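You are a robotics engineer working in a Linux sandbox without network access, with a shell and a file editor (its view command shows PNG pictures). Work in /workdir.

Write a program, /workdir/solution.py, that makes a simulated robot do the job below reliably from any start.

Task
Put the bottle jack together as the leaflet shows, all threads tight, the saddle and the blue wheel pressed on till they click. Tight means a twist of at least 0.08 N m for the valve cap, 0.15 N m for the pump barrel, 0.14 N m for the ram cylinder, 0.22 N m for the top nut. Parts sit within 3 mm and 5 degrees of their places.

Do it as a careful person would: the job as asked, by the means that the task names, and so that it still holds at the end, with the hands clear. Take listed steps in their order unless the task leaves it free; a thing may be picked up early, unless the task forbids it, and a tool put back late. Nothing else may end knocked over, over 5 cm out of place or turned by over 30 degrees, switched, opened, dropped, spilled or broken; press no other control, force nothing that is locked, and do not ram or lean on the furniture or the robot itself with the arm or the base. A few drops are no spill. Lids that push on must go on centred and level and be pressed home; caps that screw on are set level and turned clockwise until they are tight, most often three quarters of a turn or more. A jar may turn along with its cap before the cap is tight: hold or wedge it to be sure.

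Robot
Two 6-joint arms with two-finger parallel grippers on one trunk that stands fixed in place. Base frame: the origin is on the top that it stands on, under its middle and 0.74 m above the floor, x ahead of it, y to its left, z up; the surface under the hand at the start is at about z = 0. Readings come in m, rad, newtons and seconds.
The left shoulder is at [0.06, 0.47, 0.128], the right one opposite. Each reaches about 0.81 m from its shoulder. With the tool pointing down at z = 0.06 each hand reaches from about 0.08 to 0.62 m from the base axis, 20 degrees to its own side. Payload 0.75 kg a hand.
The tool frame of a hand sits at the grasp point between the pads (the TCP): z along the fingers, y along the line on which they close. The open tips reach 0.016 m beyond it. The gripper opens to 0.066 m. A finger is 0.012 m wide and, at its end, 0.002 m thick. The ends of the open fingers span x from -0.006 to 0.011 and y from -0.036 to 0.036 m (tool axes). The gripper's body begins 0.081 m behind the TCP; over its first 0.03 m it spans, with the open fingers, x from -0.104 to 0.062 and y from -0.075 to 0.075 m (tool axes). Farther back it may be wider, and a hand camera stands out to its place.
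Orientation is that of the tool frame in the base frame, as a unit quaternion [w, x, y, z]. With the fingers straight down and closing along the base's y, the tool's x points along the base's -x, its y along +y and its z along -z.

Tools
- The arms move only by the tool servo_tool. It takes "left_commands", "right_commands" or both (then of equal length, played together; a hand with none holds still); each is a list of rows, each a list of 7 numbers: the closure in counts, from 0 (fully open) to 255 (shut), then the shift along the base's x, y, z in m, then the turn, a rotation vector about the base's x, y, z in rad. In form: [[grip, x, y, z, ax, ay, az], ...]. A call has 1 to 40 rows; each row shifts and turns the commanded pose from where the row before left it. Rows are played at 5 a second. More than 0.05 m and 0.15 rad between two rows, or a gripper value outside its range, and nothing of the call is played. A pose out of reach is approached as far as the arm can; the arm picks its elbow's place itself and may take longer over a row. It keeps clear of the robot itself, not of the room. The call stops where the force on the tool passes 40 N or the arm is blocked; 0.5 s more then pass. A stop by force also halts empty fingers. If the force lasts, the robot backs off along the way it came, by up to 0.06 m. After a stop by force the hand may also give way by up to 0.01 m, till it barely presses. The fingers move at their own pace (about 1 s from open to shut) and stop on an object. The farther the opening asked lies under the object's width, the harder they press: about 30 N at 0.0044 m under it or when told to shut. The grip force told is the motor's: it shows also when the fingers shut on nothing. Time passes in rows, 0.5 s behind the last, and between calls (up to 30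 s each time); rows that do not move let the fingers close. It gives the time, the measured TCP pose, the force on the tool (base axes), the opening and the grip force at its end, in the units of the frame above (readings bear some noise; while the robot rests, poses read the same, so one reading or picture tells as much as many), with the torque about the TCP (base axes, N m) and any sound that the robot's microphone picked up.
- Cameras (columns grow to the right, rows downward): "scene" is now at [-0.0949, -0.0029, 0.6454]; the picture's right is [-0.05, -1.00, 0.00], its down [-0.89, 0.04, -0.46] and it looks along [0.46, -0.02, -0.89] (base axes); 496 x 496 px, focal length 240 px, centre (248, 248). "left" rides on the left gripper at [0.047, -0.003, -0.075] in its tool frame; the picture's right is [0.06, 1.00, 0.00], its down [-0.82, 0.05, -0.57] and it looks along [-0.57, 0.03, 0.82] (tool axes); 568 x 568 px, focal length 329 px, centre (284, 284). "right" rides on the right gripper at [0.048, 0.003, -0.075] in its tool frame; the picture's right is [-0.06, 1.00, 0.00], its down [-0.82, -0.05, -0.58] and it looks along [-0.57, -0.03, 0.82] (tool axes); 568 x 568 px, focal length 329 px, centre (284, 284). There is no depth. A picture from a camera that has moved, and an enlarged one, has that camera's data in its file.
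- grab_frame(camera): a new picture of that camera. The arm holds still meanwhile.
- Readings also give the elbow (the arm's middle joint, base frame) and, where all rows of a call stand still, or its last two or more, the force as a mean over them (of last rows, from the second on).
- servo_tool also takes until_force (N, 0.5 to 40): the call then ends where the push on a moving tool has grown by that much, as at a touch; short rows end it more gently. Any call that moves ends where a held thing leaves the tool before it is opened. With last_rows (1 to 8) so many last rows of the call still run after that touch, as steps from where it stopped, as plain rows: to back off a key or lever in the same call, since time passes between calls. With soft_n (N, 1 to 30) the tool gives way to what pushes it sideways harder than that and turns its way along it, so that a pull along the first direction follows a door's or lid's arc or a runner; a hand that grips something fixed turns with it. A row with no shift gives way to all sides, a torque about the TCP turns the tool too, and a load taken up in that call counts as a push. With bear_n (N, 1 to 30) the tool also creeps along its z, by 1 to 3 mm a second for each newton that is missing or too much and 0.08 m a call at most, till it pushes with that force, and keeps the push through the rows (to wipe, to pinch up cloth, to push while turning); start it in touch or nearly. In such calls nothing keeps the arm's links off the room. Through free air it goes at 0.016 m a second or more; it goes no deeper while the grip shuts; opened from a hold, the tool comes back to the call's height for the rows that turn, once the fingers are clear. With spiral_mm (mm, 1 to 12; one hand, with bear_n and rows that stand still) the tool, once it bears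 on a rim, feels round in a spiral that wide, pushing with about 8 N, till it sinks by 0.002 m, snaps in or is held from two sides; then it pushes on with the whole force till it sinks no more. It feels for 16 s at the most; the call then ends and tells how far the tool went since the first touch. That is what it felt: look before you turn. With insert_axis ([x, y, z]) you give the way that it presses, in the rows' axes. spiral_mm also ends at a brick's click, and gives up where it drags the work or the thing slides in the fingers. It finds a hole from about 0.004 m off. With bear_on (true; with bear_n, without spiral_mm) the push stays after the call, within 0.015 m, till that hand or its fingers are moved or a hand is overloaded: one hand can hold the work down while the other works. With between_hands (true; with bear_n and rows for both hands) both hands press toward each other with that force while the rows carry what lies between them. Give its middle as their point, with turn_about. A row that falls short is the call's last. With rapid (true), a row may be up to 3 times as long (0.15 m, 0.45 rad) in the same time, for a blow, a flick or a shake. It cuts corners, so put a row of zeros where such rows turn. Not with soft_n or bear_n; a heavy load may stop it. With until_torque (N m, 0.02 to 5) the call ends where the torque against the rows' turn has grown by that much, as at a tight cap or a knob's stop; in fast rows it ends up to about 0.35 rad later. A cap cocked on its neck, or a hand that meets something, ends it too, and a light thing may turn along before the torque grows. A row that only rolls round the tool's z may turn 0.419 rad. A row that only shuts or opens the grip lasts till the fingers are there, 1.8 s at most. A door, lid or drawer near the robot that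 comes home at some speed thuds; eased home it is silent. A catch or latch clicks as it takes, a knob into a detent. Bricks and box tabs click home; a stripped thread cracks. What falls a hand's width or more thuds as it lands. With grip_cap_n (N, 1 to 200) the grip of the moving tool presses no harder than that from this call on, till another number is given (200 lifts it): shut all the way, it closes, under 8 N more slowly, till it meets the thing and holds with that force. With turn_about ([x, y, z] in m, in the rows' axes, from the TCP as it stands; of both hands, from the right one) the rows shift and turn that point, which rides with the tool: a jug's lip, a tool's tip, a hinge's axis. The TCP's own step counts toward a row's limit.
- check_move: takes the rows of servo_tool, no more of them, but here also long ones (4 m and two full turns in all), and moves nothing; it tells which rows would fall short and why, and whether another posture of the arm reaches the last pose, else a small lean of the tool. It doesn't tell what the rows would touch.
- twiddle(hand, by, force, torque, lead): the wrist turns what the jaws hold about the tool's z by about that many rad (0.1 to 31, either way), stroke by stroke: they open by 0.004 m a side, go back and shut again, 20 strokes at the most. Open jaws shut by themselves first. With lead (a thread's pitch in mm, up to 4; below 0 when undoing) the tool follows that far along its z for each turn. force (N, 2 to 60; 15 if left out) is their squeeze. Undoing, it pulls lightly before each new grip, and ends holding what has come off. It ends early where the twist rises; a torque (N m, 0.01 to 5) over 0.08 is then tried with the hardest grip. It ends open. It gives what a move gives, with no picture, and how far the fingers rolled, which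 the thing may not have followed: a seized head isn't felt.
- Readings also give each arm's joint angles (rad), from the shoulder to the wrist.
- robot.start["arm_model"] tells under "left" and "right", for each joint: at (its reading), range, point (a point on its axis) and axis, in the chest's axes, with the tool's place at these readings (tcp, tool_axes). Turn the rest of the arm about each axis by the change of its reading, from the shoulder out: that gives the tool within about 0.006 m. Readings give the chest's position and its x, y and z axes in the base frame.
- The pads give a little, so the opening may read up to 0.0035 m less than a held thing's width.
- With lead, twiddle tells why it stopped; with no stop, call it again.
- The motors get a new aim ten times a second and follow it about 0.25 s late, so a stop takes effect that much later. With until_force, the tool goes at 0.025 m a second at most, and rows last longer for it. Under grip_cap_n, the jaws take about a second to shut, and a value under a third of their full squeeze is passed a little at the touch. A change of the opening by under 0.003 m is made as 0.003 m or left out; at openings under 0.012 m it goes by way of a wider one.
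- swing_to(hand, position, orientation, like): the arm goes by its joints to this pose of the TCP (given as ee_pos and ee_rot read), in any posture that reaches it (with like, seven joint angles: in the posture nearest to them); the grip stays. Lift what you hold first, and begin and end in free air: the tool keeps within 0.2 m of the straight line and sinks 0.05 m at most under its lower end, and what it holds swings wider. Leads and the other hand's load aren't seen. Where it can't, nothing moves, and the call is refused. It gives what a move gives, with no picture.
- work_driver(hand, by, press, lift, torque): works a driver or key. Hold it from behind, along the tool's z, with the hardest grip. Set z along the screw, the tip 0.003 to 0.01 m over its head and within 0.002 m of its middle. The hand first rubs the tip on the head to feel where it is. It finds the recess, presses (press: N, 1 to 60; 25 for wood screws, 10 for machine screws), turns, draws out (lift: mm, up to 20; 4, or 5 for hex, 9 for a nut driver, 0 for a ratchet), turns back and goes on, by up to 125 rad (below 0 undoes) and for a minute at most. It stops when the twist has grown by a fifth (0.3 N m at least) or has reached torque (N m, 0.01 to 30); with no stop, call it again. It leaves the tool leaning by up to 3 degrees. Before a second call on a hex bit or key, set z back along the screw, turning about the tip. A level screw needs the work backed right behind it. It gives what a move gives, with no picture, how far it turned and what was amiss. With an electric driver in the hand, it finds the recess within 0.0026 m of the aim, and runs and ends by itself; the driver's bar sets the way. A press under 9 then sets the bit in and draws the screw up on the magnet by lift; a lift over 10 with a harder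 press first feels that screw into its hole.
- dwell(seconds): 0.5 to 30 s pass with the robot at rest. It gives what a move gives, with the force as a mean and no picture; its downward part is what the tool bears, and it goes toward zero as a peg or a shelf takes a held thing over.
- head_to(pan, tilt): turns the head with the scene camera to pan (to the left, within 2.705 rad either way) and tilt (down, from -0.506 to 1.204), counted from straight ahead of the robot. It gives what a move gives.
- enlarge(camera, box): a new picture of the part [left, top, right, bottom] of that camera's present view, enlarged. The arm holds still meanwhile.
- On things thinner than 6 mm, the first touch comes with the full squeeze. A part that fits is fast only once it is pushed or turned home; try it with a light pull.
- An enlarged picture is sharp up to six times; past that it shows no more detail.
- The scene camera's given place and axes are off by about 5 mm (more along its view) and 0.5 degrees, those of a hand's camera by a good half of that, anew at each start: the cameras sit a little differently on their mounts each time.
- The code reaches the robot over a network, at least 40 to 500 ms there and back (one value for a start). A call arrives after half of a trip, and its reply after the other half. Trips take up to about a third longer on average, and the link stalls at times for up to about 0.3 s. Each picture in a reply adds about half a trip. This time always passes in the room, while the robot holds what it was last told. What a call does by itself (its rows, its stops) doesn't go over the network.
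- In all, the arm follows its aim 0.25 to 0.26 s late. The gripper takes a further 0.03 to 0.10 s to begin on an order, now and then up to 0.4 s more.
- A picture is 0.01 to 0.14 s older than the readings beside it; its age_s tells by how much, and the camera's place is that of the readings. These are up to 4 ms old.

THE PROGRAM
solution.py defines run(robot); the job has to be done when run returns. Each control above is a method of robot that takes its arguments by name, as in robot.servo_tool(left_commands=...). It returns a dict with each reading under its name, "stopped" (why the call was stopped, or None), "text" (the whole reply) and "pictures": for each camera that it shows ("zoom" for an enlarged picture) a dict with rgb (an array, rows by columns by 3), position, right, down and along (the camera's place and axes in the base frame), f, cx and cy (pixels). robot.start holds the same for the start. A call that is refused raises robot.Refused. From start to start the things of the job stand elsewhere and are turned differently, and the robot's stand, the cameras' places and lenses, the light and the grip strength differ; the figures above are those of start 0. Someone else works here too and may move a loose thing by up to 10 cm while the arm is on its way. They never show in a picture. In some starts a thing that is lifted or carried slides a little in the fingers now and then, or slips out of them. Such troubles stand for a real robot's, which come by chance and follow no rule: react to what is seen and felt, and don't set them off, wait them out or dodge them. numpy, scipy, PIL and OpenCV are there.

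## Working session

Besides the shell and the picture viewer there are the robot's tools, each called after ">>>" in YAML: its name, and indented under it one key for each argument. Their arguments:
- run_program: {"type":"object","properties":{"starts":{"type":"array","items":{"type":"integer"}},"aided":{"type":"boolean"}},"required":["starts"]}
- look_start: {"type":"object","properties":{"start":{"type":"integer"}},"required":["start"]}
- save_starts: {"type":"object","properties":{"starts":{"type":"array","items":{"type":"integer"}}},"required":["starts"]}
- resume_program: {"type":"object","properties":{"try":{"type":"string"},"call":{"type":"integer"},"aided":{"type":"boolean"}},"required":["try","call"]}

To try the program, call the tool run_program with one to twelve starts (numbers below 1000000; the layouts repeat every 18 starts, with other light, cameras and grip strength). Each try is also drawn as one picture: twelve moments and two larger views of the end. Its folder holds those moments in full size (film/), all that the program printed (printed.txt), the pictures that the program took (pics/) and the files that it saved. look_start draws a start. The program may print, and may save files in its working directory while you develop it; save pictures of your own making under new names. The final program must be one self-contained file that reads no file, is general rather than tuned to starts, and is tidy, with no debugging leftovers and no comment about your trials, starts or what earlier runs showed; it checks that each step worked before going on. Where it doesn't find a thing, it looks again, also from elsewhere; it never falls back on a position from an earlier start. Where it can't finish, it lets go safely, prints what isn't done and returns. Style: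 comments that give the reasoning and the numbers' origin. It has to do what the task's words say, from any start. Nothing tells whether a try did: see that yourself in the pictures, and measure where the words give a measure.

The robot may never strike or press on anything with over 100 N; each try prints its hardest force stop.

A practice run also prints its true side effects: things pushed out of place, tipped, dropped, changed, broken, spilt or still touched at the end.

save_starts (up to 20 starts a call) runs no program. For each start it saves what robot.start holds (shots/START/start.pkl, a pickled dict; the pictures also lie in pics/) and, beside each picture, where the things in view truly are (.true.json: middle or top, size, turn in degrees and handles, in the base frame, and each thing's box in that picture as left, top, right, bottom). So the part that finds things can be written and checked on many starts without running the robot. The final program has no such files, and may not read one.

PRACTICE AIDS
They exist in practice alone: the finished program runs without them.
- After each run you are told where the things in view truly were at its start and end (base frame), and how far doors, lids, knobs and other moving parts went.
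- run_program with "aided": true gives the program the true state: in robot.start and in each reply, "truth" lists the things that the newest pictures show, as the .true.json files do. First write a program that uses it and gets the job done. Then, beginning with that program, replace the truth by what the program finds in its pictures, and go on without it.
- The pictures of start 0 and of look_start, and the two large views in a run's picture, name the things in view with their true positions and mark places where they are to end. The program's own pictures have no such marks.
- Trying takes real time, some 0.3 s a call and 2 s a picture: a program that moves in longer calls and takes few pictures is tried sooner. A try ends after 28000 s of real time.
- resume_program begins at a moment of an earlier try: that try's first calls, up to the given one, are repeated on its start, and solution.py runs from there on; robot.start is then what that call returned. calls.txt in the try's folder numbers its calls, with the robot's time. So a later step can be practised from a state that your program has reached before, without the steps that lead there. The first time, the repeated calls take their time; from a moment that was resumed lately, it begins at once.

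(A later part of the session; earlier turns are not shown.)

```bash
cd /workdir/dev; cat m2_parts.py m8_plan.py
```

```text
# ---------------------------------------------------------------- the parts
# All sizes are in mm, measured in enlarged camera pictures. A round part has its own z along its
# axis, pointing away from the place that it goes into, and its origin in the end that goes first.

TABLE, RED, STEEL, BLACK, BRASS, BLUE, COPPER, PAPER, FINGER = range(9)

PLATE = 18.0
PORTS = [(-67, 29), (-67, -29)]
RING, STUD, WHEEL_STUD = (-27, 0), (65, 0), (55, -33)
PIVOT = (23, 0, 93)
FORK = 14.4   # half the outer width of the fork
RACK = [("seal", (0, 0, 0)), ("seal", (-80, 0, 0)), ("washer", (58, -17, 0))]


def rod(stuff, radius, z0, z1, chamfer=0.0, at=(0, 0, 0), rot=None):
    top = [(radius, z1 - chamfer), (radius - chamfer, z1)] if chamfer else [(radius, z1)]
    return Lathe(stuff, [(0, z0), (radius, z0), *top, (0, z1)], at, rot)


def tube(stuff, inner, outer, z0, z1, at=(0, 0, 0)):
    return Lathe(stuff, [(inner, z0), (outer, z0), (outer, z1), (inner, z1), (inner, z0)], at)


def spot(radius, at, rot=None):
    """A hole, drawn as a dark disc."""
    return Lathe(BLACK, [(radius, 0.05), (0, 0.05)], at, rot)


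def base_solids():
    edge, top = rounded(86.7, 46.7, 11.7), rounded(85.7, 45.7, 10.7)
    solids = [prism(RED, edge, 1, PLATE - 1),
              Block(RED, [(*p, PLATE - 1) for p in edge], [(*p, PLATE) for p in top]),
              box(RED, 10.4, 33.6, -FORK, FORK, PLATE, 82.1), box(RED, 10.4, 13.4, -9.1, 9.1, 82.1, 97.4),
              tube(STEEL, 16.45, 21.5, PLATE, 29.2, (*RING, 0)),
              rod(STEEL, 6.9, PLATE, 30.8, at=(*STUD, 0)), spot(1.8, (*STUD, 30.8)),
              rod(RED, 8, PLATE, 22.3, at=(*WHEEL_STUD, 0)), rod(STEEL, 4, 22.3, 32.7, at=(*WHEEL_STUD, 0))]
    for side, port in zip((1, -1), PORTS):
        solids += [rod(RED, 12.9, PLATE, 23.1, at=(*port, 0)), tube(STEEL, 6.3, 10.35, 23.1, 31.7, (*port, 0)),
                   box(RED, 10.4, 33.6, *sorted((side * 9.1, side * FORK)), 82.1, 101.7),
                   spot(4.2, (PIVOT[0], side * FORK, PIVOT[2]), -side * X * np.pi / 2),
                   spot(4.2, (PIVOT[0], side * 9.1, PIVOT[2]), side * X * np.pi / 2)]
    return solids


def polygon(n, radius):
    return [(radius * np.cos(a), radius * np.sin(a)) for a in np.arange(n) * 2 * np.pi / n]


def hole(radius, at, rot=None):
    """A hole of no sure colour."""
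    return Lathe(TABLE, [(radius, 0.05), (0, 0.05)], at, rot)


SHAPE = {
    "base": base_solids(),
    "valve": [rod(BRASS, 6, 0.4, 10.2), rod(BLACK, 6.05, 10.2, 12.2), rod(BRASS, 6, 12.2, 23.6, 1)],
    "cap": [Lathe(STEEL, [(0, 21), (10.6, 21), (10.6, 0), (14.4, 0), (14.4, 23.5), (12.9, 25), (0, 25)])],
    "washer": [tube(COPPER, 7.4, 13.9, 0.2, 2.2)],
    "barrel": [tube(STEEL, 7.2, 12.8, 0.2, 13), tube(STEEL, 5.4, 12.8, 13, 35.8), tube(STEEL, 5.4, 8, 35.8, 40.8)],
    "seal": [tube(BLACK, 22, 27.25, 0.5, 4.5)],
    "cylinder": [tube(STEEL, 11.6, 16, 0.6, 114.4)],
    "ram": [rod(STEEL, 11, 0, 136.4, 1), rod(STEEL, 6, 136.4, 146, 1)],
    "tank": [tube(RED, 22, 25.45, 0.4, 25), rod(BRASS, 25.45, 25, 59), rod(RED, 25.45, 59, 80), hole(16.6, (0, 0, 80)),
             tube(RED, 16.6, 25.45, 80, 84.5), tube(RED, 16.6, 20.5, 84.5, 89.5)],
    "nut": [tube(STEEL, 16.4, 27.2, 0.2, 3.5), prism(STEEL, polygon(6, 26.7), 3.5, 25.9), spot(11.6, (0, 0, 25.9))],
    "wheel": [rod(BLUE, 12.4, 0, 16.6)],
    "saddle": [rod(BLACK, 15.9, 0, 16, 1.4)],
    "spring": [tube(BLACK, 9, 11.2, 0.4, 19.4)],
    "plunger": [rod(STEEL, 5, 0.3, 35.6), rod(STEEL, 12.4, 35.6, 41.7, 0.8)],
    "lever": [box(BLACK, -8.7, 8.7, -7.9, 7.9, 0, 69), rod(BLACK, 9.4, 69, 107), hole(6.5, (0, 0, 107)),
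              hole(4.5, (0, 7.9, 9), -X * np.pi / 2), hole(4.5, (0, -7.9, 9), X * np.pi / 2)],
    "pin": [rod(STEEL, 3.9, 0.3, 34.3), rod(BRASS, 10.3, 34.3, 55.7)],
    "handle": [rod(STEEL, 6, 0.3, 80), rod(RED, 11.25, 80, 163.5, 1.5)],
    # The rack, about its inner seal: the board, two rails under each seal, the washer's peg and a socket.
    "rack": [box(TABLE, -112, 117, -40, 40, 0, 6), *(box(TABLE, x - 3, x + 3, -35, 35, 6, 16) for x in (-93, -67, -13, 13)),
             rod(TABLE, 10, 6, 16, at=(58, -17, 0)), rod(TABLE, 5, 16, 23, at=(58, -17, 0)), rod(TABLE, 11, 6, 32, at=(100, 22, 0))],
    # An A3 sheet on a stand that leans back by 30 degrees.
    "leaflet": [Block(PAPER, [(0, -210, 0), (150, -210, 0), (150, 210, 0), (0, 210, 0)],
                      [(148, -210, 257), (152, -210, 257), (152, 210, 257), (148, 210, 257)])],
}


def lying(length, radius, other=None):
    """How a round part lies, with its middle over the origin and its z along x. With other, it
    rests on that radius at its own origin and on the first one at its far end."""
    other = radius if other is None else other
    slope = np.arctan2(radius - other, length)
    return pose((-length / 2 * MM, 0, other * MM), Y * (np.pi / 2 - slope))


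def standing(height=0.0):
    return pose((0, 0, height * MM))


def overturned(length):
    return pose((0, 0, length * MM), X * np.pi)


# The ways in which each kind rests, each with the turn after which it looks the same (0: any).
# The first is how it is laid out for the job; the others occur after a fall.
FULL, HALF = 2 * np.pi, np.pi
RESTS = {
    "base": [(standing(), FULL)],
    "valve": [(standing(), 0), (lying(24, 6), HALF)],
    "cap": [(standing(), 0), (lying(25, 14), FULL), (overturned(25), 0)],
    "washer": [(standing(16), 0), (standing(), 0)],
    "barrel": [(lying(41, 12.6), FULL), (standing(), 0), (overturned(41), 0)],
    "seal": [(standing(16), 0), (standing(), 0)],
    "cylinder": [(lying(115, 15.6), HALF), (standing(), 0)],
    "ram": [(standing(), 0), (lying(146, 11), FULL)],
    "tank": [(standing(), 0), (lying(90, 25), FULL), (overturned(90), 0)],
    "nut": [(standing(), FULL / 6), (overturned(26), FULL / 6)],
    "wheel": [(standing(), 0), (lying(16.6, 12), FULL), (overturned(16.6), 0)],
    "saddle": [(standing(), 0), (lying(16, 15.5), FULL), (overturned(16), 0)],
    "spring": [(standing(), 0), (lying(20, 11), HALF)],
    "plunger": [(standing(), 0), (lying(36, 12.4, 5), FULL), (overturned(42), 0)],
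    "lever": [(lying(107, 9.2), FULL)],
    "pin": [(lying(56, 9.8), FULL), (overturned(56), 0)],
    "handle": [(lying(165, 11), FULL)],
}
# The parts whose ends look alike, with their lengths.
EITHER_WAY = {"spring": 20, "seal": 5, "washer": 2.4, "valve": 24, "cylinder": 115}


@functools.lru_cache(64)
def finger_solids(width):
    """Both fingers at an opening (mm), in the tool's axes. Each row: z, back and front x, inner and outer y from the
    half opening. The inner faces draw apart behind the tips, so the fingers pinch with their ends."""
    sections = [(16.6, -1.7, 8.4, 0, 1.3), (-30, -18, 17.5, 4.5, 22.5), (-44, -25, 27, 5.9, 27),
                (-52, -27, 28.5, 6.7, 28), (-75, -21, 21, 7, 28)]
    solids = []
    for side in (1, -1):
        rings = [[(x, side * (width / 2 + y), z) for x, y in ((x0, y0), (x1, y0), (x1, y1), (x0, y1))]
                 for z, x0, x1, y0, y1 in sections]
        solids += [Block(FINGER, a, b) for a, b in zip(rings, rings[1:])]
    return solids


# The gripper's body, its camera, the bracket across from that, and the wrist, in the tool's axes.
PALM = [box(FINGER, -22, 22, -78, 78, -95, -72), box(FINGER, -35, 35, -75, 75, -115, -95),
        box(FINGER, 35, 62, -22, 22, -115, -70), box(FINGER, -115, -35, -32, 32, -130, -90),
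        box(FINGER, -38, 38, -38, 38, -165, -115)]


# ---------------------------------------------------------------- where to take hold

PAD = np.array([2, 0, 10]) * MM   # the middle of the pads' flat ends, in the tool's axes

# For each kind: its width between the fingers and the places along its axis at which it may be taken,
# in mm, the best first. They leave the fingertips clear of what the part goes into.
HOLDS = {
    "valve": (10.6, [22.5, 13]), "cap": (28.1, [15]), "washer": (26.5, [1.5]), "barrel": (25, [32, 22]),
    "seal": (3, [4]), "cylinder": (30.7, [100, 62]), "ram": (22, [126, 80]), "tank": (49, [72, 50]),
    "nut": (46.2, [14]), "wheel": (24, [11.5]), "saddle": (31, [10.5]), "spring": (22, [14.5, 10]),
    "plunger": (25, [40]), "lever": (15.8, [52]), "pin": (20, [46]), "handle": (22, [95]), "base": (2 * FORK, [40]),
}
RINGS = ("washer", "seal")
FLUSH = 7   # the place at which a ring is taken from the bare table: the fingertips are level with its underside
# The twist that the task asks for in N m, and the thread's pitch in mm.
SCREWED = {"cap": (0.08, 1.5), "barrel": (0.15, 1.5), "cylinder": (0.14, 2), "nut": (0.22, 2)}
# Weight in N and height of its middle in mm, of the parts heavy enough to swivel between the fingers.
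HEAVY = {"cylinder": (3.3, 57), "ram": (4.1, 70), "lever": (2.0, 50), "handle": (1.6, 85)}
WALL = 24.6   # a seal squashes in a grip across it, so it is taken by its wall, this many mm from its middle
CLICKED = ("wheel", "saddle")
# Lines of sight over the part of a hand's picture that the fingers leave free.
SIGHTS = unit([(x, y, 1) for x in np.linspace(-0.75, 0.75, 9) for y in np.linspace(-0.75, -0.05, 5)])


def opening(width):
    """How far the fingers open to leave a part. Inside a seal there is little room."""
    return min(OPEN, width + (0.004 if width < 0.006 else 0.01))


def stroke(kind):
    """By how much the hand turns to and fro when it screws; beside the barrel the post is in the way."""
    return 0.56 if kind == "barrel" else np.pi / 3


class Seat:
    """A part's place in the base's axes. It comes from the side that way points to, and starts to
    go in depth before it; from clear before it on, the hand is free to go any way. A light push
    leaves it short of its place by the length of a thread or a catch, or, for a thin ring, by what
    the fingertips stand out."""

    def __init__(self, kind, at, depth, clear=0, short=0, axis=Z, way=None, stand_off=0):
        self.kind, self.T = kind, pose(np.array(at) * MM, swing(Z, axis))
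        self.entry = shifted(self.T, axis * stand_off * MM)
        self.depth, self.clear, self.short = depth * MM, max(depth, clear) * MM, short * MM
        self.way = axis if way is None else way
        self.solids = [solid.placed(self.T) for solid in SHAPE[kind]]


# The leaflet's steps 2 to 17.
STEPS = [
    *(Seat("valve", (*port, PLATE), 13.7) for port in PORTS),
    *(Seat("cap", (*port, 23.5), 8.2, 18, short=4.5) for port in PORTS),
    Seat("washer", (*STUD, PLATE), 12.8, short=5),
    Seat("barrel", (*STUD, 20.3), 10.5, short=4.5),
    Seat("seal", (*RING, PLATE), 15, short=15),
    Seat("cylinder", (*RING, PLATE), 11.2, short=6),
    Seat("ram", (*RING, PLATE), 115),
    Seat("tank", (*RING, 23), 30, 141),
    Seat("seal", (*RING, 109), 34.5, 55.5, short=34.5),
    Seat("nut", (*RING, 114.5), 18.5, 50, short=8),
    Seat("wheel", (*WHEEL_STUD, 22.3), 10.4, short=3),
    Seat("saddle", (*RING, 154.5), 9.5, short=3),
    Seat("spring", (*STUD, 56), 5),
    Seat("plunger", (*STUD, 40.5), 20.5, 36),
    Seat("lever", (14, 0, PIVOT[2]), 17.5, axis=X, way=Z, stand_off=6),
    Seat("pin", (PIVOT[0], 19.5, PIVOT[2]), 34, axis=-Y),
    Seat("handle", (83, 0, PIVOT[2]), 38, axis=X),
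]


def drawn_back(tool, by):
    return nudged(tool, [0, 0, -by, 0, 0, 0])


def hold_on(station, lean, aside, roll):
    """The tool's pose in a part's axes. With no lean it comes from the part's far end."""
    return pose((0, 0, station * MM), turn(Z * roll) @ DOWN @ turn(Y * lean)) @ pose(Y * aside * MM - PAD)


def rolls(kind, seated):
    """The turns about its axis at which a part can be held. Only square to the post can the hand work the barrel."""
    return np.arange(0, FULL, HALF if kind == "lever" or kind == "barrel" and seated else FULL / 6 if kind == "nut" else 15 * DEG)


def ways_to_hold(kind, T):
    """The holds on a part that lies at T, each with what it costs to take a lesser place on the part."""
    stations = [FLUSH] if kind in RINGS and T[2, 3] < 0.01 else HOLDS[kind][1]
    return [((station, lean * DEG, aside), 0.2 * rank) for lean in sorted(range(-165, 181, 15), key=abs)
            for rank, station in enumerate(stations) for aside in ((WALL, -WALL) if kind == "seal" else (0,))]


class Site:
    """A pose at which a part lies, or is to be set, and how well each arm can hold it there."""

    def __init__(self, rooms, kind, T, seat=None, base=None):
        self.rooms, self.kind, self.T, self.seat, self.base = rooms, kind, T, seat, base
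        self.width = HOLDS[kind][0] * MM
        self.known = {}

    def stations(self, tool):
        """The poses that the tool passes, from the hold on outward."""
        if self.seat is not None:
            out = self.base.T[:3, :3] @ self.seat.way
            last = 0 if self.kind in SCREWED or self.kind in CLICKED else self.seat.short
            way = [shifted(tool, out * d) for d in (last, self.seat.depth, self.seat.clear + 0.02)]
            return way + [drawn_back(way[0], 0.045)]
        return [tool, drawn_back(tool, 0.03), drawn_back(tool, 0.07), shifted(tool, Z * 0.04)]

    def strain(self, arm, tool):
        """How awkward that pose of the tool is for the arm, and its joint angles on the way out."""
        tilt = np.arccos(np.clip(-tool[2, 2], -1, 1))
        if abs(tool[2, 1]) > 0.1 or tilt > 70 * DEG or (self.seat and self.kind in SCREWED and tilt > 5 * DEG):
            return np.inf, None
        way = np.array([arm.joints(T) for T in self.stations(tool)])
        if self.seat and self.kind in SCREWED:
            way = np.vstack([way, way[0] + np.outer([-0.5, 0.5], np.eye(6)[5]) * stroke(self.kind)])
        spare = min(map(leeway, way))
        # A load makes the arm hang, so that its aim is straighter than the elbow is.
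        weight, bend = HEAVY.get(self.kind, (0, 0))[0], way[:, 2].min() - CRANK
        if spare < 0 or bend < 0.4 + 0.05 * weight or np.abs(way - way[0]).max() > 1.5:
            return np.inf, None
        stretch = (1 + 3 * weight) * max(0, 0.95 - bend) ** 2
        return tilt ** 2 + stretch + 0.03 * abs(way[0][5]) + 3 * max(0, 0.15 - spare), way

    def squeeze(self, arm, way):
        """How little room the hand has on that way. The fingertips may come closer to things than the rest."""
        room, least = self.rooms[arm], 0.012
        width = opening(self.width) if self.seat else min(OPEN, self.width + 0.008)
        for q in way:
            least = room.clearance(q, width, enough=least, tips=False)
            if least < 1.5 * MM:
                return np.inf
        tips = min(room.clearance(way[0], w, enough=0.008) for w in (width, self.width))
        if tips < (-1.5 * MM if self.seat else 0):
            return np.inf
        return 0.5 * (1 - least / 0.012) ** 2 + 0.25 * (1 - tips / 0.008) ** 2

    def blindness(self, arm, tool):
        """How badly the hand's camera sees the base when the part is about to go in."""
        if self.seat is None:
            return 0
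        camera = self.stations(tool)[1] @ arm.mount
        far = cast([(self.base.solids, inv(camera) @ self.base.T)], SIGHTS)[0]
        near = np.mean(far < 0.07)
        return 2 * near + max(0, 0.5 - 1.5 * (np.mean(far < np.inf) - near))

    def best(self, arm, hold):
        """The least cost of a hold over the rolls about the part's axis, and the tool's pose for it."""
        if (arm, hold) not in self.known:
            best = np.inf, None
            weight, height = HEAVY.get(self.kind, (0, 0))
            # The pads bear a twist of some 0.06 N m.
            if weight * abs(hold[0] - height) * MM * np.hypot(*self.T[:2, 2]) < 0.06:
                tools = [self.T @ hold_on(*hold, roll) for roll in rolls(self.kind, self.seat)]
                for (cost, way), tool in sorted(((self.strain(arm, T), T) for T in tools), key=lambda offer: offer[0][0]):
                    if cost >= best[0] - 0.01:
                        break
                    cost += self.blindness(arm, tool)
                    if cost < best[0]:
                        best = min(best, (cost + self.squeeze(arm, way), tool), key=lambda offer: offer[0])
            self.known[arm, hold] = best
        return self.known[arm, hold]

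    def workable(self, bound=np.inf):
        return any(self.best(arm, hold)[0] + extra < bound for hold, extra in ways_to_hold(self.kind, self.T) for arm in self.rooms)


class Move:
    """The easiest way to take a part from one site to another, if there is one under the bound."""

    def __init__(self, start, goal, bound=np.inf):
        self.start, self.goal, self.cost = start, goal, np.inf
        for (hold, cost), arm in itertools.product(ways_to_hold(start.kind, start.T), start.rooms):
            for site in sorted((start, goal), key=lambda site: not site.known):
                if cost < min(bound, self.cost):
                    cost += site.best(arm, hold)[0]
            if cost < min(bound, self.cost):
                self.cost, self.arm, self.hold = cost, arm, hold
                self.take, self.leave = start.best(arm, hold)[1], goal.best(arm, hold)[1]


def cheapest(moves):
    return min(moves, key=lambda move: move.cost)


def rooms_of(bench, bodies):
    return {arm: Room(arm, bodies) for arm in bench.arms.values()}


def sites_of(rooms, thing):
    """A loose thing's site; two, if it lies and either end may go first."""
    flips = [overturned(EITHER_WAY[thing.kind])] if thing.either_way and abs(thing.T[2, 2]) < 0.5 else []
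    return [Site(rooms, thing.kind, thing.T @ flip) for flip in [np.eye(4), *flips]]


def seat_site(rooms, seat, base):
    return Site(rooms, seat.kind, base.T @ seat.entry, seat, base)


def stages(rooms, kind, near, lift=0.0):
    """Sites on the table at which a part can be set down: at eight spots with room around them, near to given points."""
    room = next(iter(rooms.values()))
    grid = [np.array([x, y, 0]) for x in np.arange(0.1, 0.55, 0.025) for y in np.arange(-0.4, 0.41, 0.025)]
    gaps = [room.gap(p + np.outer([0.02, 0.08], Z), enough=0.1, table=False) for p in grid]
    merits = [gap - 0.1 * min(np.linalg.norm(p - n) for n in near) - 0.1 * abs(p[1]) for p, gap in zip(grid, gaps)]
    spots = []
    for k in np.argsort(merits)[::-1]:
        if gaps[k] > 0.035 and len(spots) < 8 and all(np.linalg.norm(grid[k] - p) > 0.07 for p in spots):
            spots.append(grid[k])
    rests = [rest for rest, _ in RESTS[kind] if rest[2, 2] > -0.5 and carry(rest, skin_of(kind))[:, 2].min() < 5 * MM]
    poses = [pose(spot + Z * lift, Z * yaw) @ rest for spot in spots for rest in rests
             for yaw in (np.arange(0, FULL, 45 * DEG) if abs(rest[2, 2]) < 0.5 else [0])]
    return [Site(rooms, kind, T) for T in poses if room.gap(carry(T, skin_of(kind)), table=False) > 0.02]


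def first_move(bench, thing, seat):
    """The first move of the easiest route to the seat. A part that lies the wrong way, or out of
    reach of the arm that can fit it, is set down on the table on the way, once or twice."""
    rooms = rooms_of(bench, bench.bodies(without=[thing]))
    starts, goal = sites_of(rooms, thing), seat_site(rooms, seat, bench.base)
    best = cheapest(Move(start, goal) for start in starts)
    least, stop = best.cost, 1.5   # a stop on the way costs as much as a tool that leans by 70 degrees
    if least < stop + 0.5:
        return best
    reached, leading = [], []
    for stage in sorted(stages(rooms, thing.kind, [thing.centre, bench.base.centre]), key=lambda stage: -stage.T[2, 2]):
        if least < np.inf and stage.T[2, 2] < 0.5 < goal.T[2, 2]:
            break
        first = cheapest(Move(start, stage, least - stop) for start in starts)
        last = Move(stage, goal, least - stop)
        reached, leading = reached + [first], leading + [last]
        if first.cost + stop + last.cost < least:
            best, least = first, first.cost + stop + last.cost
    if least < np.inf:
        return best
    for first, last in sorted(itertools.product(reached, leading), key=lambda pair: pair[0].cost + pair[1].cost):
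        if first.cost + last.cost < np.inf and Move(first.goal, last.start).cost < np.inf:
            return first
    raise Trouble("there is no way to bring the %s to its place" % thing.kind)


def blocker(bench, thing, seat):
    """The loose part, if any, that keeps the hands from a thing or from its seat."""
    for where in [thing.centre] + ([carry(bench.base.T, seat.T[:3, 3])] if seat else []):
        near = sorted((t for t in bench.loose if t is not thing), key=lambda t: np.linalg.norm((t.centre - where)[:2]))
        for count in range(min(len(near), 6) + 1):
            rooms = rooms_of(bench, bench.bodies(without=[thing, *near[:count]]))
            sites = sites_of(rooms, thing) if np.array_equal(where, thing.centre) else [seat_site(rooms, seat, bench.base)]
            if any(site.workable() for site in sites):
                if count:
                    return near[count - 1]
                break
    return None


def move_aside(bench, thing, places):
    """The move that takes a thing out of the way, and a hand's width from the base at each of its places."""
    bodies = bench.bodies(without=[thing])
    spots = stages(rooms_of(bench, bodies + [([box(RED, -110, 110, -70, 70, 0, 60)], B) for B in places]
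                            + [([rod(RED, 50, 0, 60)], upright(thing.T))]), thing.kind, [thing.centre])
    rooms = rooms_of(bench, bodies)
    starts, best = sites_of(rooms, thing), None
    for spot in spots:
        move = cheapest(Move(start, Site(rooms, thing.kind, spot.T), best.cost if best else np.inf) for start in starts)
        if move.cost < np.inf:
            best = move
    if best is None:
        raise Trouble("the %s is in the way and can't be moved" % thing.kind)
    return best


# ---------------------------------------------------------------- where the base is to stand

def handle_room(bench, B):
    """How much room the handle has on its way into a base at B."""
    seat = STEPS[-1]
    axis = carry(B @ seat.T, np.outer(np.linspace(0.02, 0.165 + seat.clear + 0.024, 12), Z))
    return Room(bench.arms["left"], [thing.body for thing in bench.fixtures]).gap(axis, 0.012)


def suits(bench, B, bound):
    """Whether all steps that are left can be done on a base at B, none with a cost over the bound.
    Rings can't be handed over, as they are hard to take from the bare table."""
    if handle_room(bench, B) < 0.008:
        return False
    base = Thing("base", B)
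    rings = [thing for thing in bench.loose if thing.kind in RINGS and thing.T[2, 3] > 0.01]
    for n, seat in reversed(list(enumerate(bench.to_fit))):
        base.fitted = bench.base.fitted + [solid for earlier in bench.to_fit[:n] for solid in earlier.solids]
        rooms = rooms_of(bench, [thing.body for thing in [base, *bench.fixtures]])
        site = seat_site(rooms, seat, base)
        if not site.workable(bound) or any(Move(Site(rooms, ring.kind, ring.T), site, bound).cost > bound
                                           for ring in rings if ring.kind == seat.kind):
            log("unsuited", seat.kind, B[:2, 3], yaw_of(B) / DEG)
            return False
    return True


class Slide:
    """The easiest way to slide the base to a goal, held low on its post. It is too heavy to be lifted."""

    def __init__(self, bench, goal):
        self.goal, self.cost = goal, np.inf
        self.places = [between(bench.base.T, goal, share) for share in np.linspace(0, 1, 7)]
        fixed = [thing.body for thing in bench.fixtures]
        sites = [Site(rooms_of(bench, fixed + [(bench.base.solids, B)]), "base", B) for B in self.places]
        for arm, lean, roll in itertools.product(bench.arms.values(), range(-45, 46, 15), range(0, 360, 90)):
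            hold = pose(X * 22 * MM) @ hold_on(HOLDS["base"][1][0], lean * DEG, 0, roll * DEG)
            strains, ways = zip(*(site.strain(arm, site.T @ hold) for site in sites))
            # Pulling takes the arm's strength as a load does, so it keeps its elbow bent.
            if max(strains) < np.inf and np.abs(np.diff([way[0] for way in ways], axis=0)).max() < 1:
                cost = max(strains) + 6 * max(0, 0.95 + CRANK - min(way[0][2] for way in ways)) ** 2
                if cost < self.cost:
                    cost += max(site.squeeze(arm, way) for site, way in zip(sites, ways))
                if cost < self.cost:
                    self.cost, self.arm, self.hold, self.ways = cost, arm, hold, ways

    def in_the_way(self, bench):
        """The loose things that the base or the hand would meet."""
        def meets_hand(thing):
            room = Room(self.arm, [thing.body])
            return any(room.clearance(q, 0.05, enough=0.008) < 0.008 for q in [*self.ways[0], *self.ways[-1], *(w[0] for w in self.ways)])

        return [thing for thing in bench.loose if swept(self.places, carry(thing.T, skin_of(thing.kind))).any() or meets_hand(thing)]


def swept(places, points):
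    """Which points come within 12 mm of the base's plate at one of its places."""
    return np.any([np.all(np.abs(carry(inv(B), points)[:, :2]) < [0.099, 0.059], axis=1) for B in places], axis=0)


def best_slide(bench):
    """The least slide after which the base suits all steps well, if there is one. The left arm has to reach the
    base's middle with a bent elbow, as the rings are on its side. A part that is in the way counts like 8 cm of sliding."""
    start, room = bench.base.T, Room(bench.arms["left"], [thing.body for thing in bench.fixtures])
    rack = next((thing.centre for thing in bench.loose if thing.kind in RINGS), start[:3, 3])
    shoulder = bench.nearer_arm(rack).shoulder[:3, 3]
    skins = [carry(thing.T, skin_of(thing.kind)[::3]) for thing in bench.loose]
    rim, offers = np.array([(x, y, 10) for x, y in rounded(87, 47, 12)] + [(x, y, 10) for x in (-40, 0, 40) for y in (-47, 47)]) * MM, []
    for dx, dy, yaw in itertools.product(np.arange(-0.2, 0.21, 0.025), np.arange(-0.2, 0.21, 0.025), np.arange(-120, 121, 15) * DEG):
        B = shifted(start, [dx, dy, 0]) @ pose(rot=Z * yaw)
        if 0.28 < np.linalg.norm((carry(B, [RING[0] * MM, 0, 0]) - shoulder)[:2]) < 0.475 and handle_room(bench, B) > 0.03:
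            places = [between(start, B, share) for share in np.linspace(0, 1, 5)]
            if room.gap(np.vstack([carry(place, rim) for place in places[1:]]), table=False) > 0.015:
                hits = np.add.reduceat(swept(places, np.vstack(skins)), np.cumsum([0] + [len(skin) for skin in skins[:-1]]))
                length = np.hypot(dx, dy) + 0.08 * abs(yaw)
                offers.append((length + 0.08 * np.count_nonzero(hits), length, B))
    best, least = None, np.inf
    for guess, length, B in sorted(offers, key=lambda offer: offer[0])[:80]:
        if guess < least - 0.01:
            slide = Slide(bench, B)
            cost = length + 0.08 * len(slide.in_the_way(bench)) if slide.cost < np.inf else np.inf
            if cost < least - 0.01 and suits(bench, B, 1.35):
                best, least = slide, cost
    return best
```

>>> run_program:
  starts: [46,53,49,38]
  aided: true

```text
start 46: the program ran to its end; ended at 1602 s after 958 calls; force stops 1, the hardest at 43 N; side effects: none; picture: runs/042_start46/film.png
truly, at the start (base frame, m): jack base middle [0.282, 0.087, 0.051], turned 32.0 degrees; check valve middle [0.405, 0.149, 0.012], turned -159.0 degrees; copper washer middle [0.452, 0.219, 0.017], turned -90.0 degrees; return spring middle [0.213, -0.245, 0.01], turned -139.0 degrees; pump plunger middle [0.642, 0.386, 0.021], turned 15.0 degrees; tank seal middle [0.47, 0.357, 0.019], turned -90.0 degrees; tank seal middle [0.47, 0.277, 0.019], turned -90.0 degrees; jack ram middle [0.445, -0.23, 0.073], turned -123.0 degrees; oil tank middle [0.377, 0.337, 0.045], turned 79.0 degrees; pump lever middle [0.21, -0.128, 0.009], turned 154.0 degrees; pivot pin middle [0.298, -0.219, 0.01], turned -110.0 degrees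; jack handle middle [0.459, -0.4, 0.011], turned 118.0 degrees; valve cap middle [0.144, 0.274, 0.013], turned 131.0 degrees; valve cap middle [0.457, 0.429, 0.013], turned -9.0 degrees; pump barrel middle [0.119, 0.129, 0.013], turned 139.0 degrees; ram cylinder middle [0.404, -0.041, 0.015], turned 22.0 degrees
truly, at the end (base frame, m): jack base middle [0.277, 0.092, 0.051], turned 29.0 degrees; copper washer middle [0.334, 0.124, 0.019], turned -152.0 degrees; return spring middle [0.213, -0.245, 0.01], turned -139.0 degrees; pump plunger middle [0.642, 0.386, 0.021], turned 15.0 degrees; tank seal middle [0.472, 0.353, 0.019], turned -90.0 degrees; tank seal middle [0.253, 0.083, 0.029], turned -54.0 degrees; jack ram middle [0.445, -0.23, 0.073], turned -123.0 degrees; oil tank middle [0.377, 0.337, 0.045], turned 79.0 degrees; pump lever middle [0.21, -0.128, 0.009], turned 154.0 degrees; pivot pin middle [0.298, -0.219, 0.01], turned -110.0 degrees; jack handle middle [0.459, -0.4, 0.011], turned 118.0 degrees; valve cap middle [0.205, 0.085, 0.036], turned 115.0 degrees; valve cap middle [0.233, 0.034, 0.036], turned -74.0 degrees; pump barrel middle [0.334, 0.124, 0.041], turned 164.0 degrees; ram cylinder middle [0.115, 0.356, 0.015], turned 110.0 degrees; top nut middle [0.288, 0.439, 0.013], turned 8.0 degrees
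Trouble with the cap: the left arm was stopped in row 2 (left hand): the force on the tool passed its limit at 43 N (the readings are from after the stop); the commanded pose is now the measured one.
Trouble with the barrel: the fingers did not close on the barrel.
Trouble with the cylinder: the cylinder slipped out of the fingers.
Trouble with the cylinder: the cylinder slipped out of the fingers.
Trouble with the cylinder: the fingers did not close on the cylinder.
Stopped, as the fingers did not close on the cylinder. Not fitted: cylinder, ram, tank, seal, nut, wheel, saddle, spring, plunger, lever, pin, handle.

start 53: the program ran to its end; ended at 2666 s after 1792 calls; force stops 0; side effects: none; picture: runs/042_start53/film.png
truly, at the start (base frame, m): jack base middle [0.342, 0.046, 0.051], turned -72.0 degrees; check valve middle [0.338, 0.215, 0.012], turned -146.0 degrees; check valve middle [0.213, 0.223, 0.012], turned -78.0 degrees; copper washer middle [0.452, 0.169, 0.017], turned -90.0 degrees; return spring middle [0.393, -0.117, 0.01], turned 171.0 degrees; pump plunger middle [0.191, 0.275, 0.021], turned -18.0 degrees; tank seal middle [0.47, 0.307, 0.019], turned -90.0 degrees; tank seal middle [0.47, 0.227, 0.019], turned -90.0 degrees; jack ram middle [0.448, -0.212, 0.073], turned -62.0 degrees; oil tank middle [0.074, 0.081, 0.045], turned 53.0 degrees; pump lever middle [0.358, -0.202, 0.009], turned 115.0 degrees; pivot pin middle [0.275, -0.337, 0.01], turned -89.0 degrees; jack handle middle [0.135, -0.05, 0.011], turned -135.0 degrees; valve cap middle [0.071, 0.259, 0.013], turned 1.0 degrees; valve cap middle [0.297, 0.26, 0.013], turned 83.0 degrees; pump barrel middle [0.188, -0.303, 0.013], turned -10.0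 degrees
truly, at the end (base frame, m): jack base middle [0.345, 0.074, 0.051], turned -86.0 degrees; copper washer middle [0.349, 0.009, 0.019], turned 64.0 degrees; return spring middle [0.35, 0.009, 0.066], turned -158.0 degrees; pump plunger middle [0.35, 0.009, 0.062], turned 136.0 degrees; tank seal middle [0.344, 0.101, 0.111], turned -43.0 degrees; tank seal middle [0.342, 0.101, 0.02], turned -86.0 degrees; jack ram middle [0.344, 0.1, 0.091], turned 53.0 degrees; oil tank middle [0.344, 0.101, 0.068], turned 85.0 degrees; pump lever middle [0.352, 0.007, 0.092], turned -85.0 degrees; pivot pin middle [0.338, 0.05, 0.093], turned -86.0 degrees; jack handle middle [0.361, -0.091, 0.086], turned -85.0 degrees; valve cap middle [0.312, 0.139, 0.036], turned 73.0 degrees; valve cap middle [0.37, 0.143, 0.036], turned 65.0 degrees; pump barrel middle [0.35, 0.009, 0.041], turned -59.0 degrees; top nut middle [0.344, 0.101, 0.127], turned 17.0 degrees; jack saddle middle [0.344, 0.1, 0.163], turned -146.0 degrees
Trouble with the cap: the cap is not where it was.
Trouble with the barrel: the barrel slipped out of the fingers.
Trouble with the seal: the seal does not go down.
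Trouble with the seal: the seal does not go down.
Trouble with the pin: the base is not where it was.
The jack is put together.

start 49: the program ran to its end; ended at 1677 s after 1035 calls; force stops 4, the hardest at 40 N; side effects: jack cylinder is still touched; picture: runs/042_start49/film.png
truly, at the start (base frame, m): jack base middle [0.331, 0.073, 0.051], turned -1.0 degrees; check valve middle [0.403, -0.019, 0.012], turned -26.0 degrees; check valve middle [0.119, 0.225, 0.012], turned 77.0 degrees; copper washer middle [0.458, 0.224, 0.017], turned -89.0 degrees; return spring middle [0.251, -0.034, 0.01], turned -46.0 degrees; pump plunger middle [0.395, 0.21, 0.021], turned 41.0 degrees; tank seal middle [0.473, 0.362, 0.019], turned -89.0 degrees; tank seal middle [0.475, 0.282, 0.019], turned -89.0 degrees; jack ram middle [0.385, -0.143, 0.073], turned -71.0 degrees; oil tank middle [0.181, 0.094, 0.045], turned -148.0 degrees; pump lever middle [0.295, -0.173, 0.009], turned -141.0 degrees; pivot pin middle [0.404, -0.296, 0.01], turned 144.0 degrees; jack handle middle [0.492, -0.215, 0.011], turned 92.0 degrees; valve cap middle [0.291, 0.328, 0.013], turned -133.0 degrees; valve cap middle [0.134, 0.344, 0.013], turned -80.0 degrees; pump barrel middle [0.073, -0.065, 0.013], turned 173.0 degrees
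truly, at the end (base frame, m): jack base middle [0.295, 0.121, 0.051], turned -37.0 degrees; copper washer middle [0.347, 0.082, 0.019], turned 68.0 degrees; return spring middle [0.251, -0.034, 0.01], turned -46.0 degrees; pump plunger middle [0.395, 0.21, 0.021], turned 41.0 degrees; tank seal middle [0.473, 0.362, 0.019], turned -89.0 degrees; tank seal middle [0.275, 0.136, 0.021], turned -39.0 degrees; jack ram middle [0.385, -0.143, 0.073], turned -71.0 degrees; oil tank middle [0.201, 0.322, 0.045], turned -121.0 degrees; pump lever middle [0.295, -0.173, 0.009], turned -141.0 degrees; pivot pin middle [0.404, -0.296, 0.01], turned 144.0 degrees; jack handle middle [0.492, -0.215, 0.011], turned 92.0 degrees; valve cap middle [0.259, 0.185, 0.036], turned -121.0 degrees; valve cap middle [0.224, 0.138, 0.036], turned 14.0 degrees; pump barrel middle [0.347, 0.082, 0.041], turned 174.0 degrees; ram cylinder middle [0.458, 0.047, 0.054], turned 36.0 degrees; top nut middle [0.307, 0.436, 0.013], turned 98.0 degrees
Trouble with the barrel: the barrel is not where it was.
Trouble with the seal: the seal does not go down.
Trouble with the cylinder: the right arm was stopped in row 2 (right hand): the force on the tool passed its limit at 40 N (the readings are from after the stop); the commanded pose is now the measured one.
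Trouble with the cylinder: the right arm was stopped in row 4 (right hand): the force on the tool passed its limit at 40 N (the readings are from after the stop); the commanded pose is now the measured one.
Trouble with the cylinder: the right arm was stopped in row 5 (right hand): the force on the tool passed its limit at 40 N (the readings are from after the stop); the commanded pose is now the measured one.
Stopped, as the right arm was stopped in row 5 (right hand): the force on the tool passed its limit at 40 N (the readings are from after the stop); the commanded pose is now the measured one. Not fitted: cylinder, ram, tank, seal, nut, wheel, saddle, spring, plunger, lever, pin, handle.

start 38: the program ran to its end; ended at 1059 s after 613 calls; force stops 0; side effects: none; picture: runs/042_start38/film.png
truly, at the start (base frame, m): jack base middle [0.34, -0.029, 0.051], turned -20.0 degrees; check valve middle [0.332, 0.192, 0.012], turned 166.0 degrees; copper washer middle [0.435, 0.144, 0.017], turned -82.0 degrees; return spring middle [0.216, -0.137, 0.01], turned 107.0 degrees; tank seal middle [0.433, 0.283, 0.019], turned -82.0 degrees; tank seal middle [0.445, 0.204, 0.019], turned -82.0 degrees; jack ram middle [0.54, -0.256, 0.073], turned -108.0 degrees; oil tank middle [0.257, 0.211, 0.045], turned 55.0 degrees; pump lever middle [0.258, -0.338, 0.009], turned 0.0 degrees; pivot pin middle [0.55, -0.389, 0.01], turned 143.0 degrees; jack handle middle [0.413, -0.239, 0.011], turned -103.0 degrees; valve cap middle [0.198, 0.045, 0.013], turned -1.0 degrees; valve cap middle [0.173, 0.343, 0.013], turned -67.0 degrees; pump barrel middle [0.339, -0.18, 0.013], turned 3.0 degrees; ram cylinder middle [0.148, 0.031, 0.015],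 turned -94.0 degrees; top nut middle [0.33, 0.115, 0.013], turned 24.0 degrees
truly, at the end (base frame, m): jack base middle [0.234, 0.028, 0.051], turned -19.0 degrees; return spring middle [0.216, -0.137, 0.01], turned 107.0 degrees; pump plunger middle [0.568, 0.335, 0.021], turned -68.0 degrees; tank seal middle [0.433, 0.283, 0.019], turned -82.0 degrees; tank seal middle [0.445, 0.204, 0.019], turned -82.0 degrees; jack ram middle [0.54, -0.256, 0.073], turned -108.0 degrees; oil tank middle [0.257, 0.211, 0.045], turned 55.0 degrees; pump lever middle [0.258, -0.338, 0.009], turned 0.0 degrees; pivot pin middle [0.55, -0.389, 0.01], turned 143.0 degrees; jack handle middle [0.413, -0.239, 0.011], turned -103.0 degrees; valve cap middle [0.18, 0.077, 0.036], turned -50.0 degrees; valve cap middle [0.161, 0.022, 0.036], turned -161.0 degrees; pump barrel middle [0.339, -0.18, 0.013], turned 3.0 degrees; ram cylinder middle [0.097, -0.173, 0.015], turned -90.0 degrees; top nut middle [0.33, 0.115, 0.013], turned 24.0 degrees; jack saddle middle [0.476, -0.293, 0.008], turned 90.0 degrees
Trouble with the washer: the washer does not go in.
Trouble with the washer: the washer is not on its seat.
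Trouble with the washer: the washer is not to be seen.
Stopped, as the washer is not to be seen. Not fitted: washer, barrel, seal, cylinder, ram, tank, seal, nut, wheel, saddle, spring, plunger, lever, pin, handle.
```

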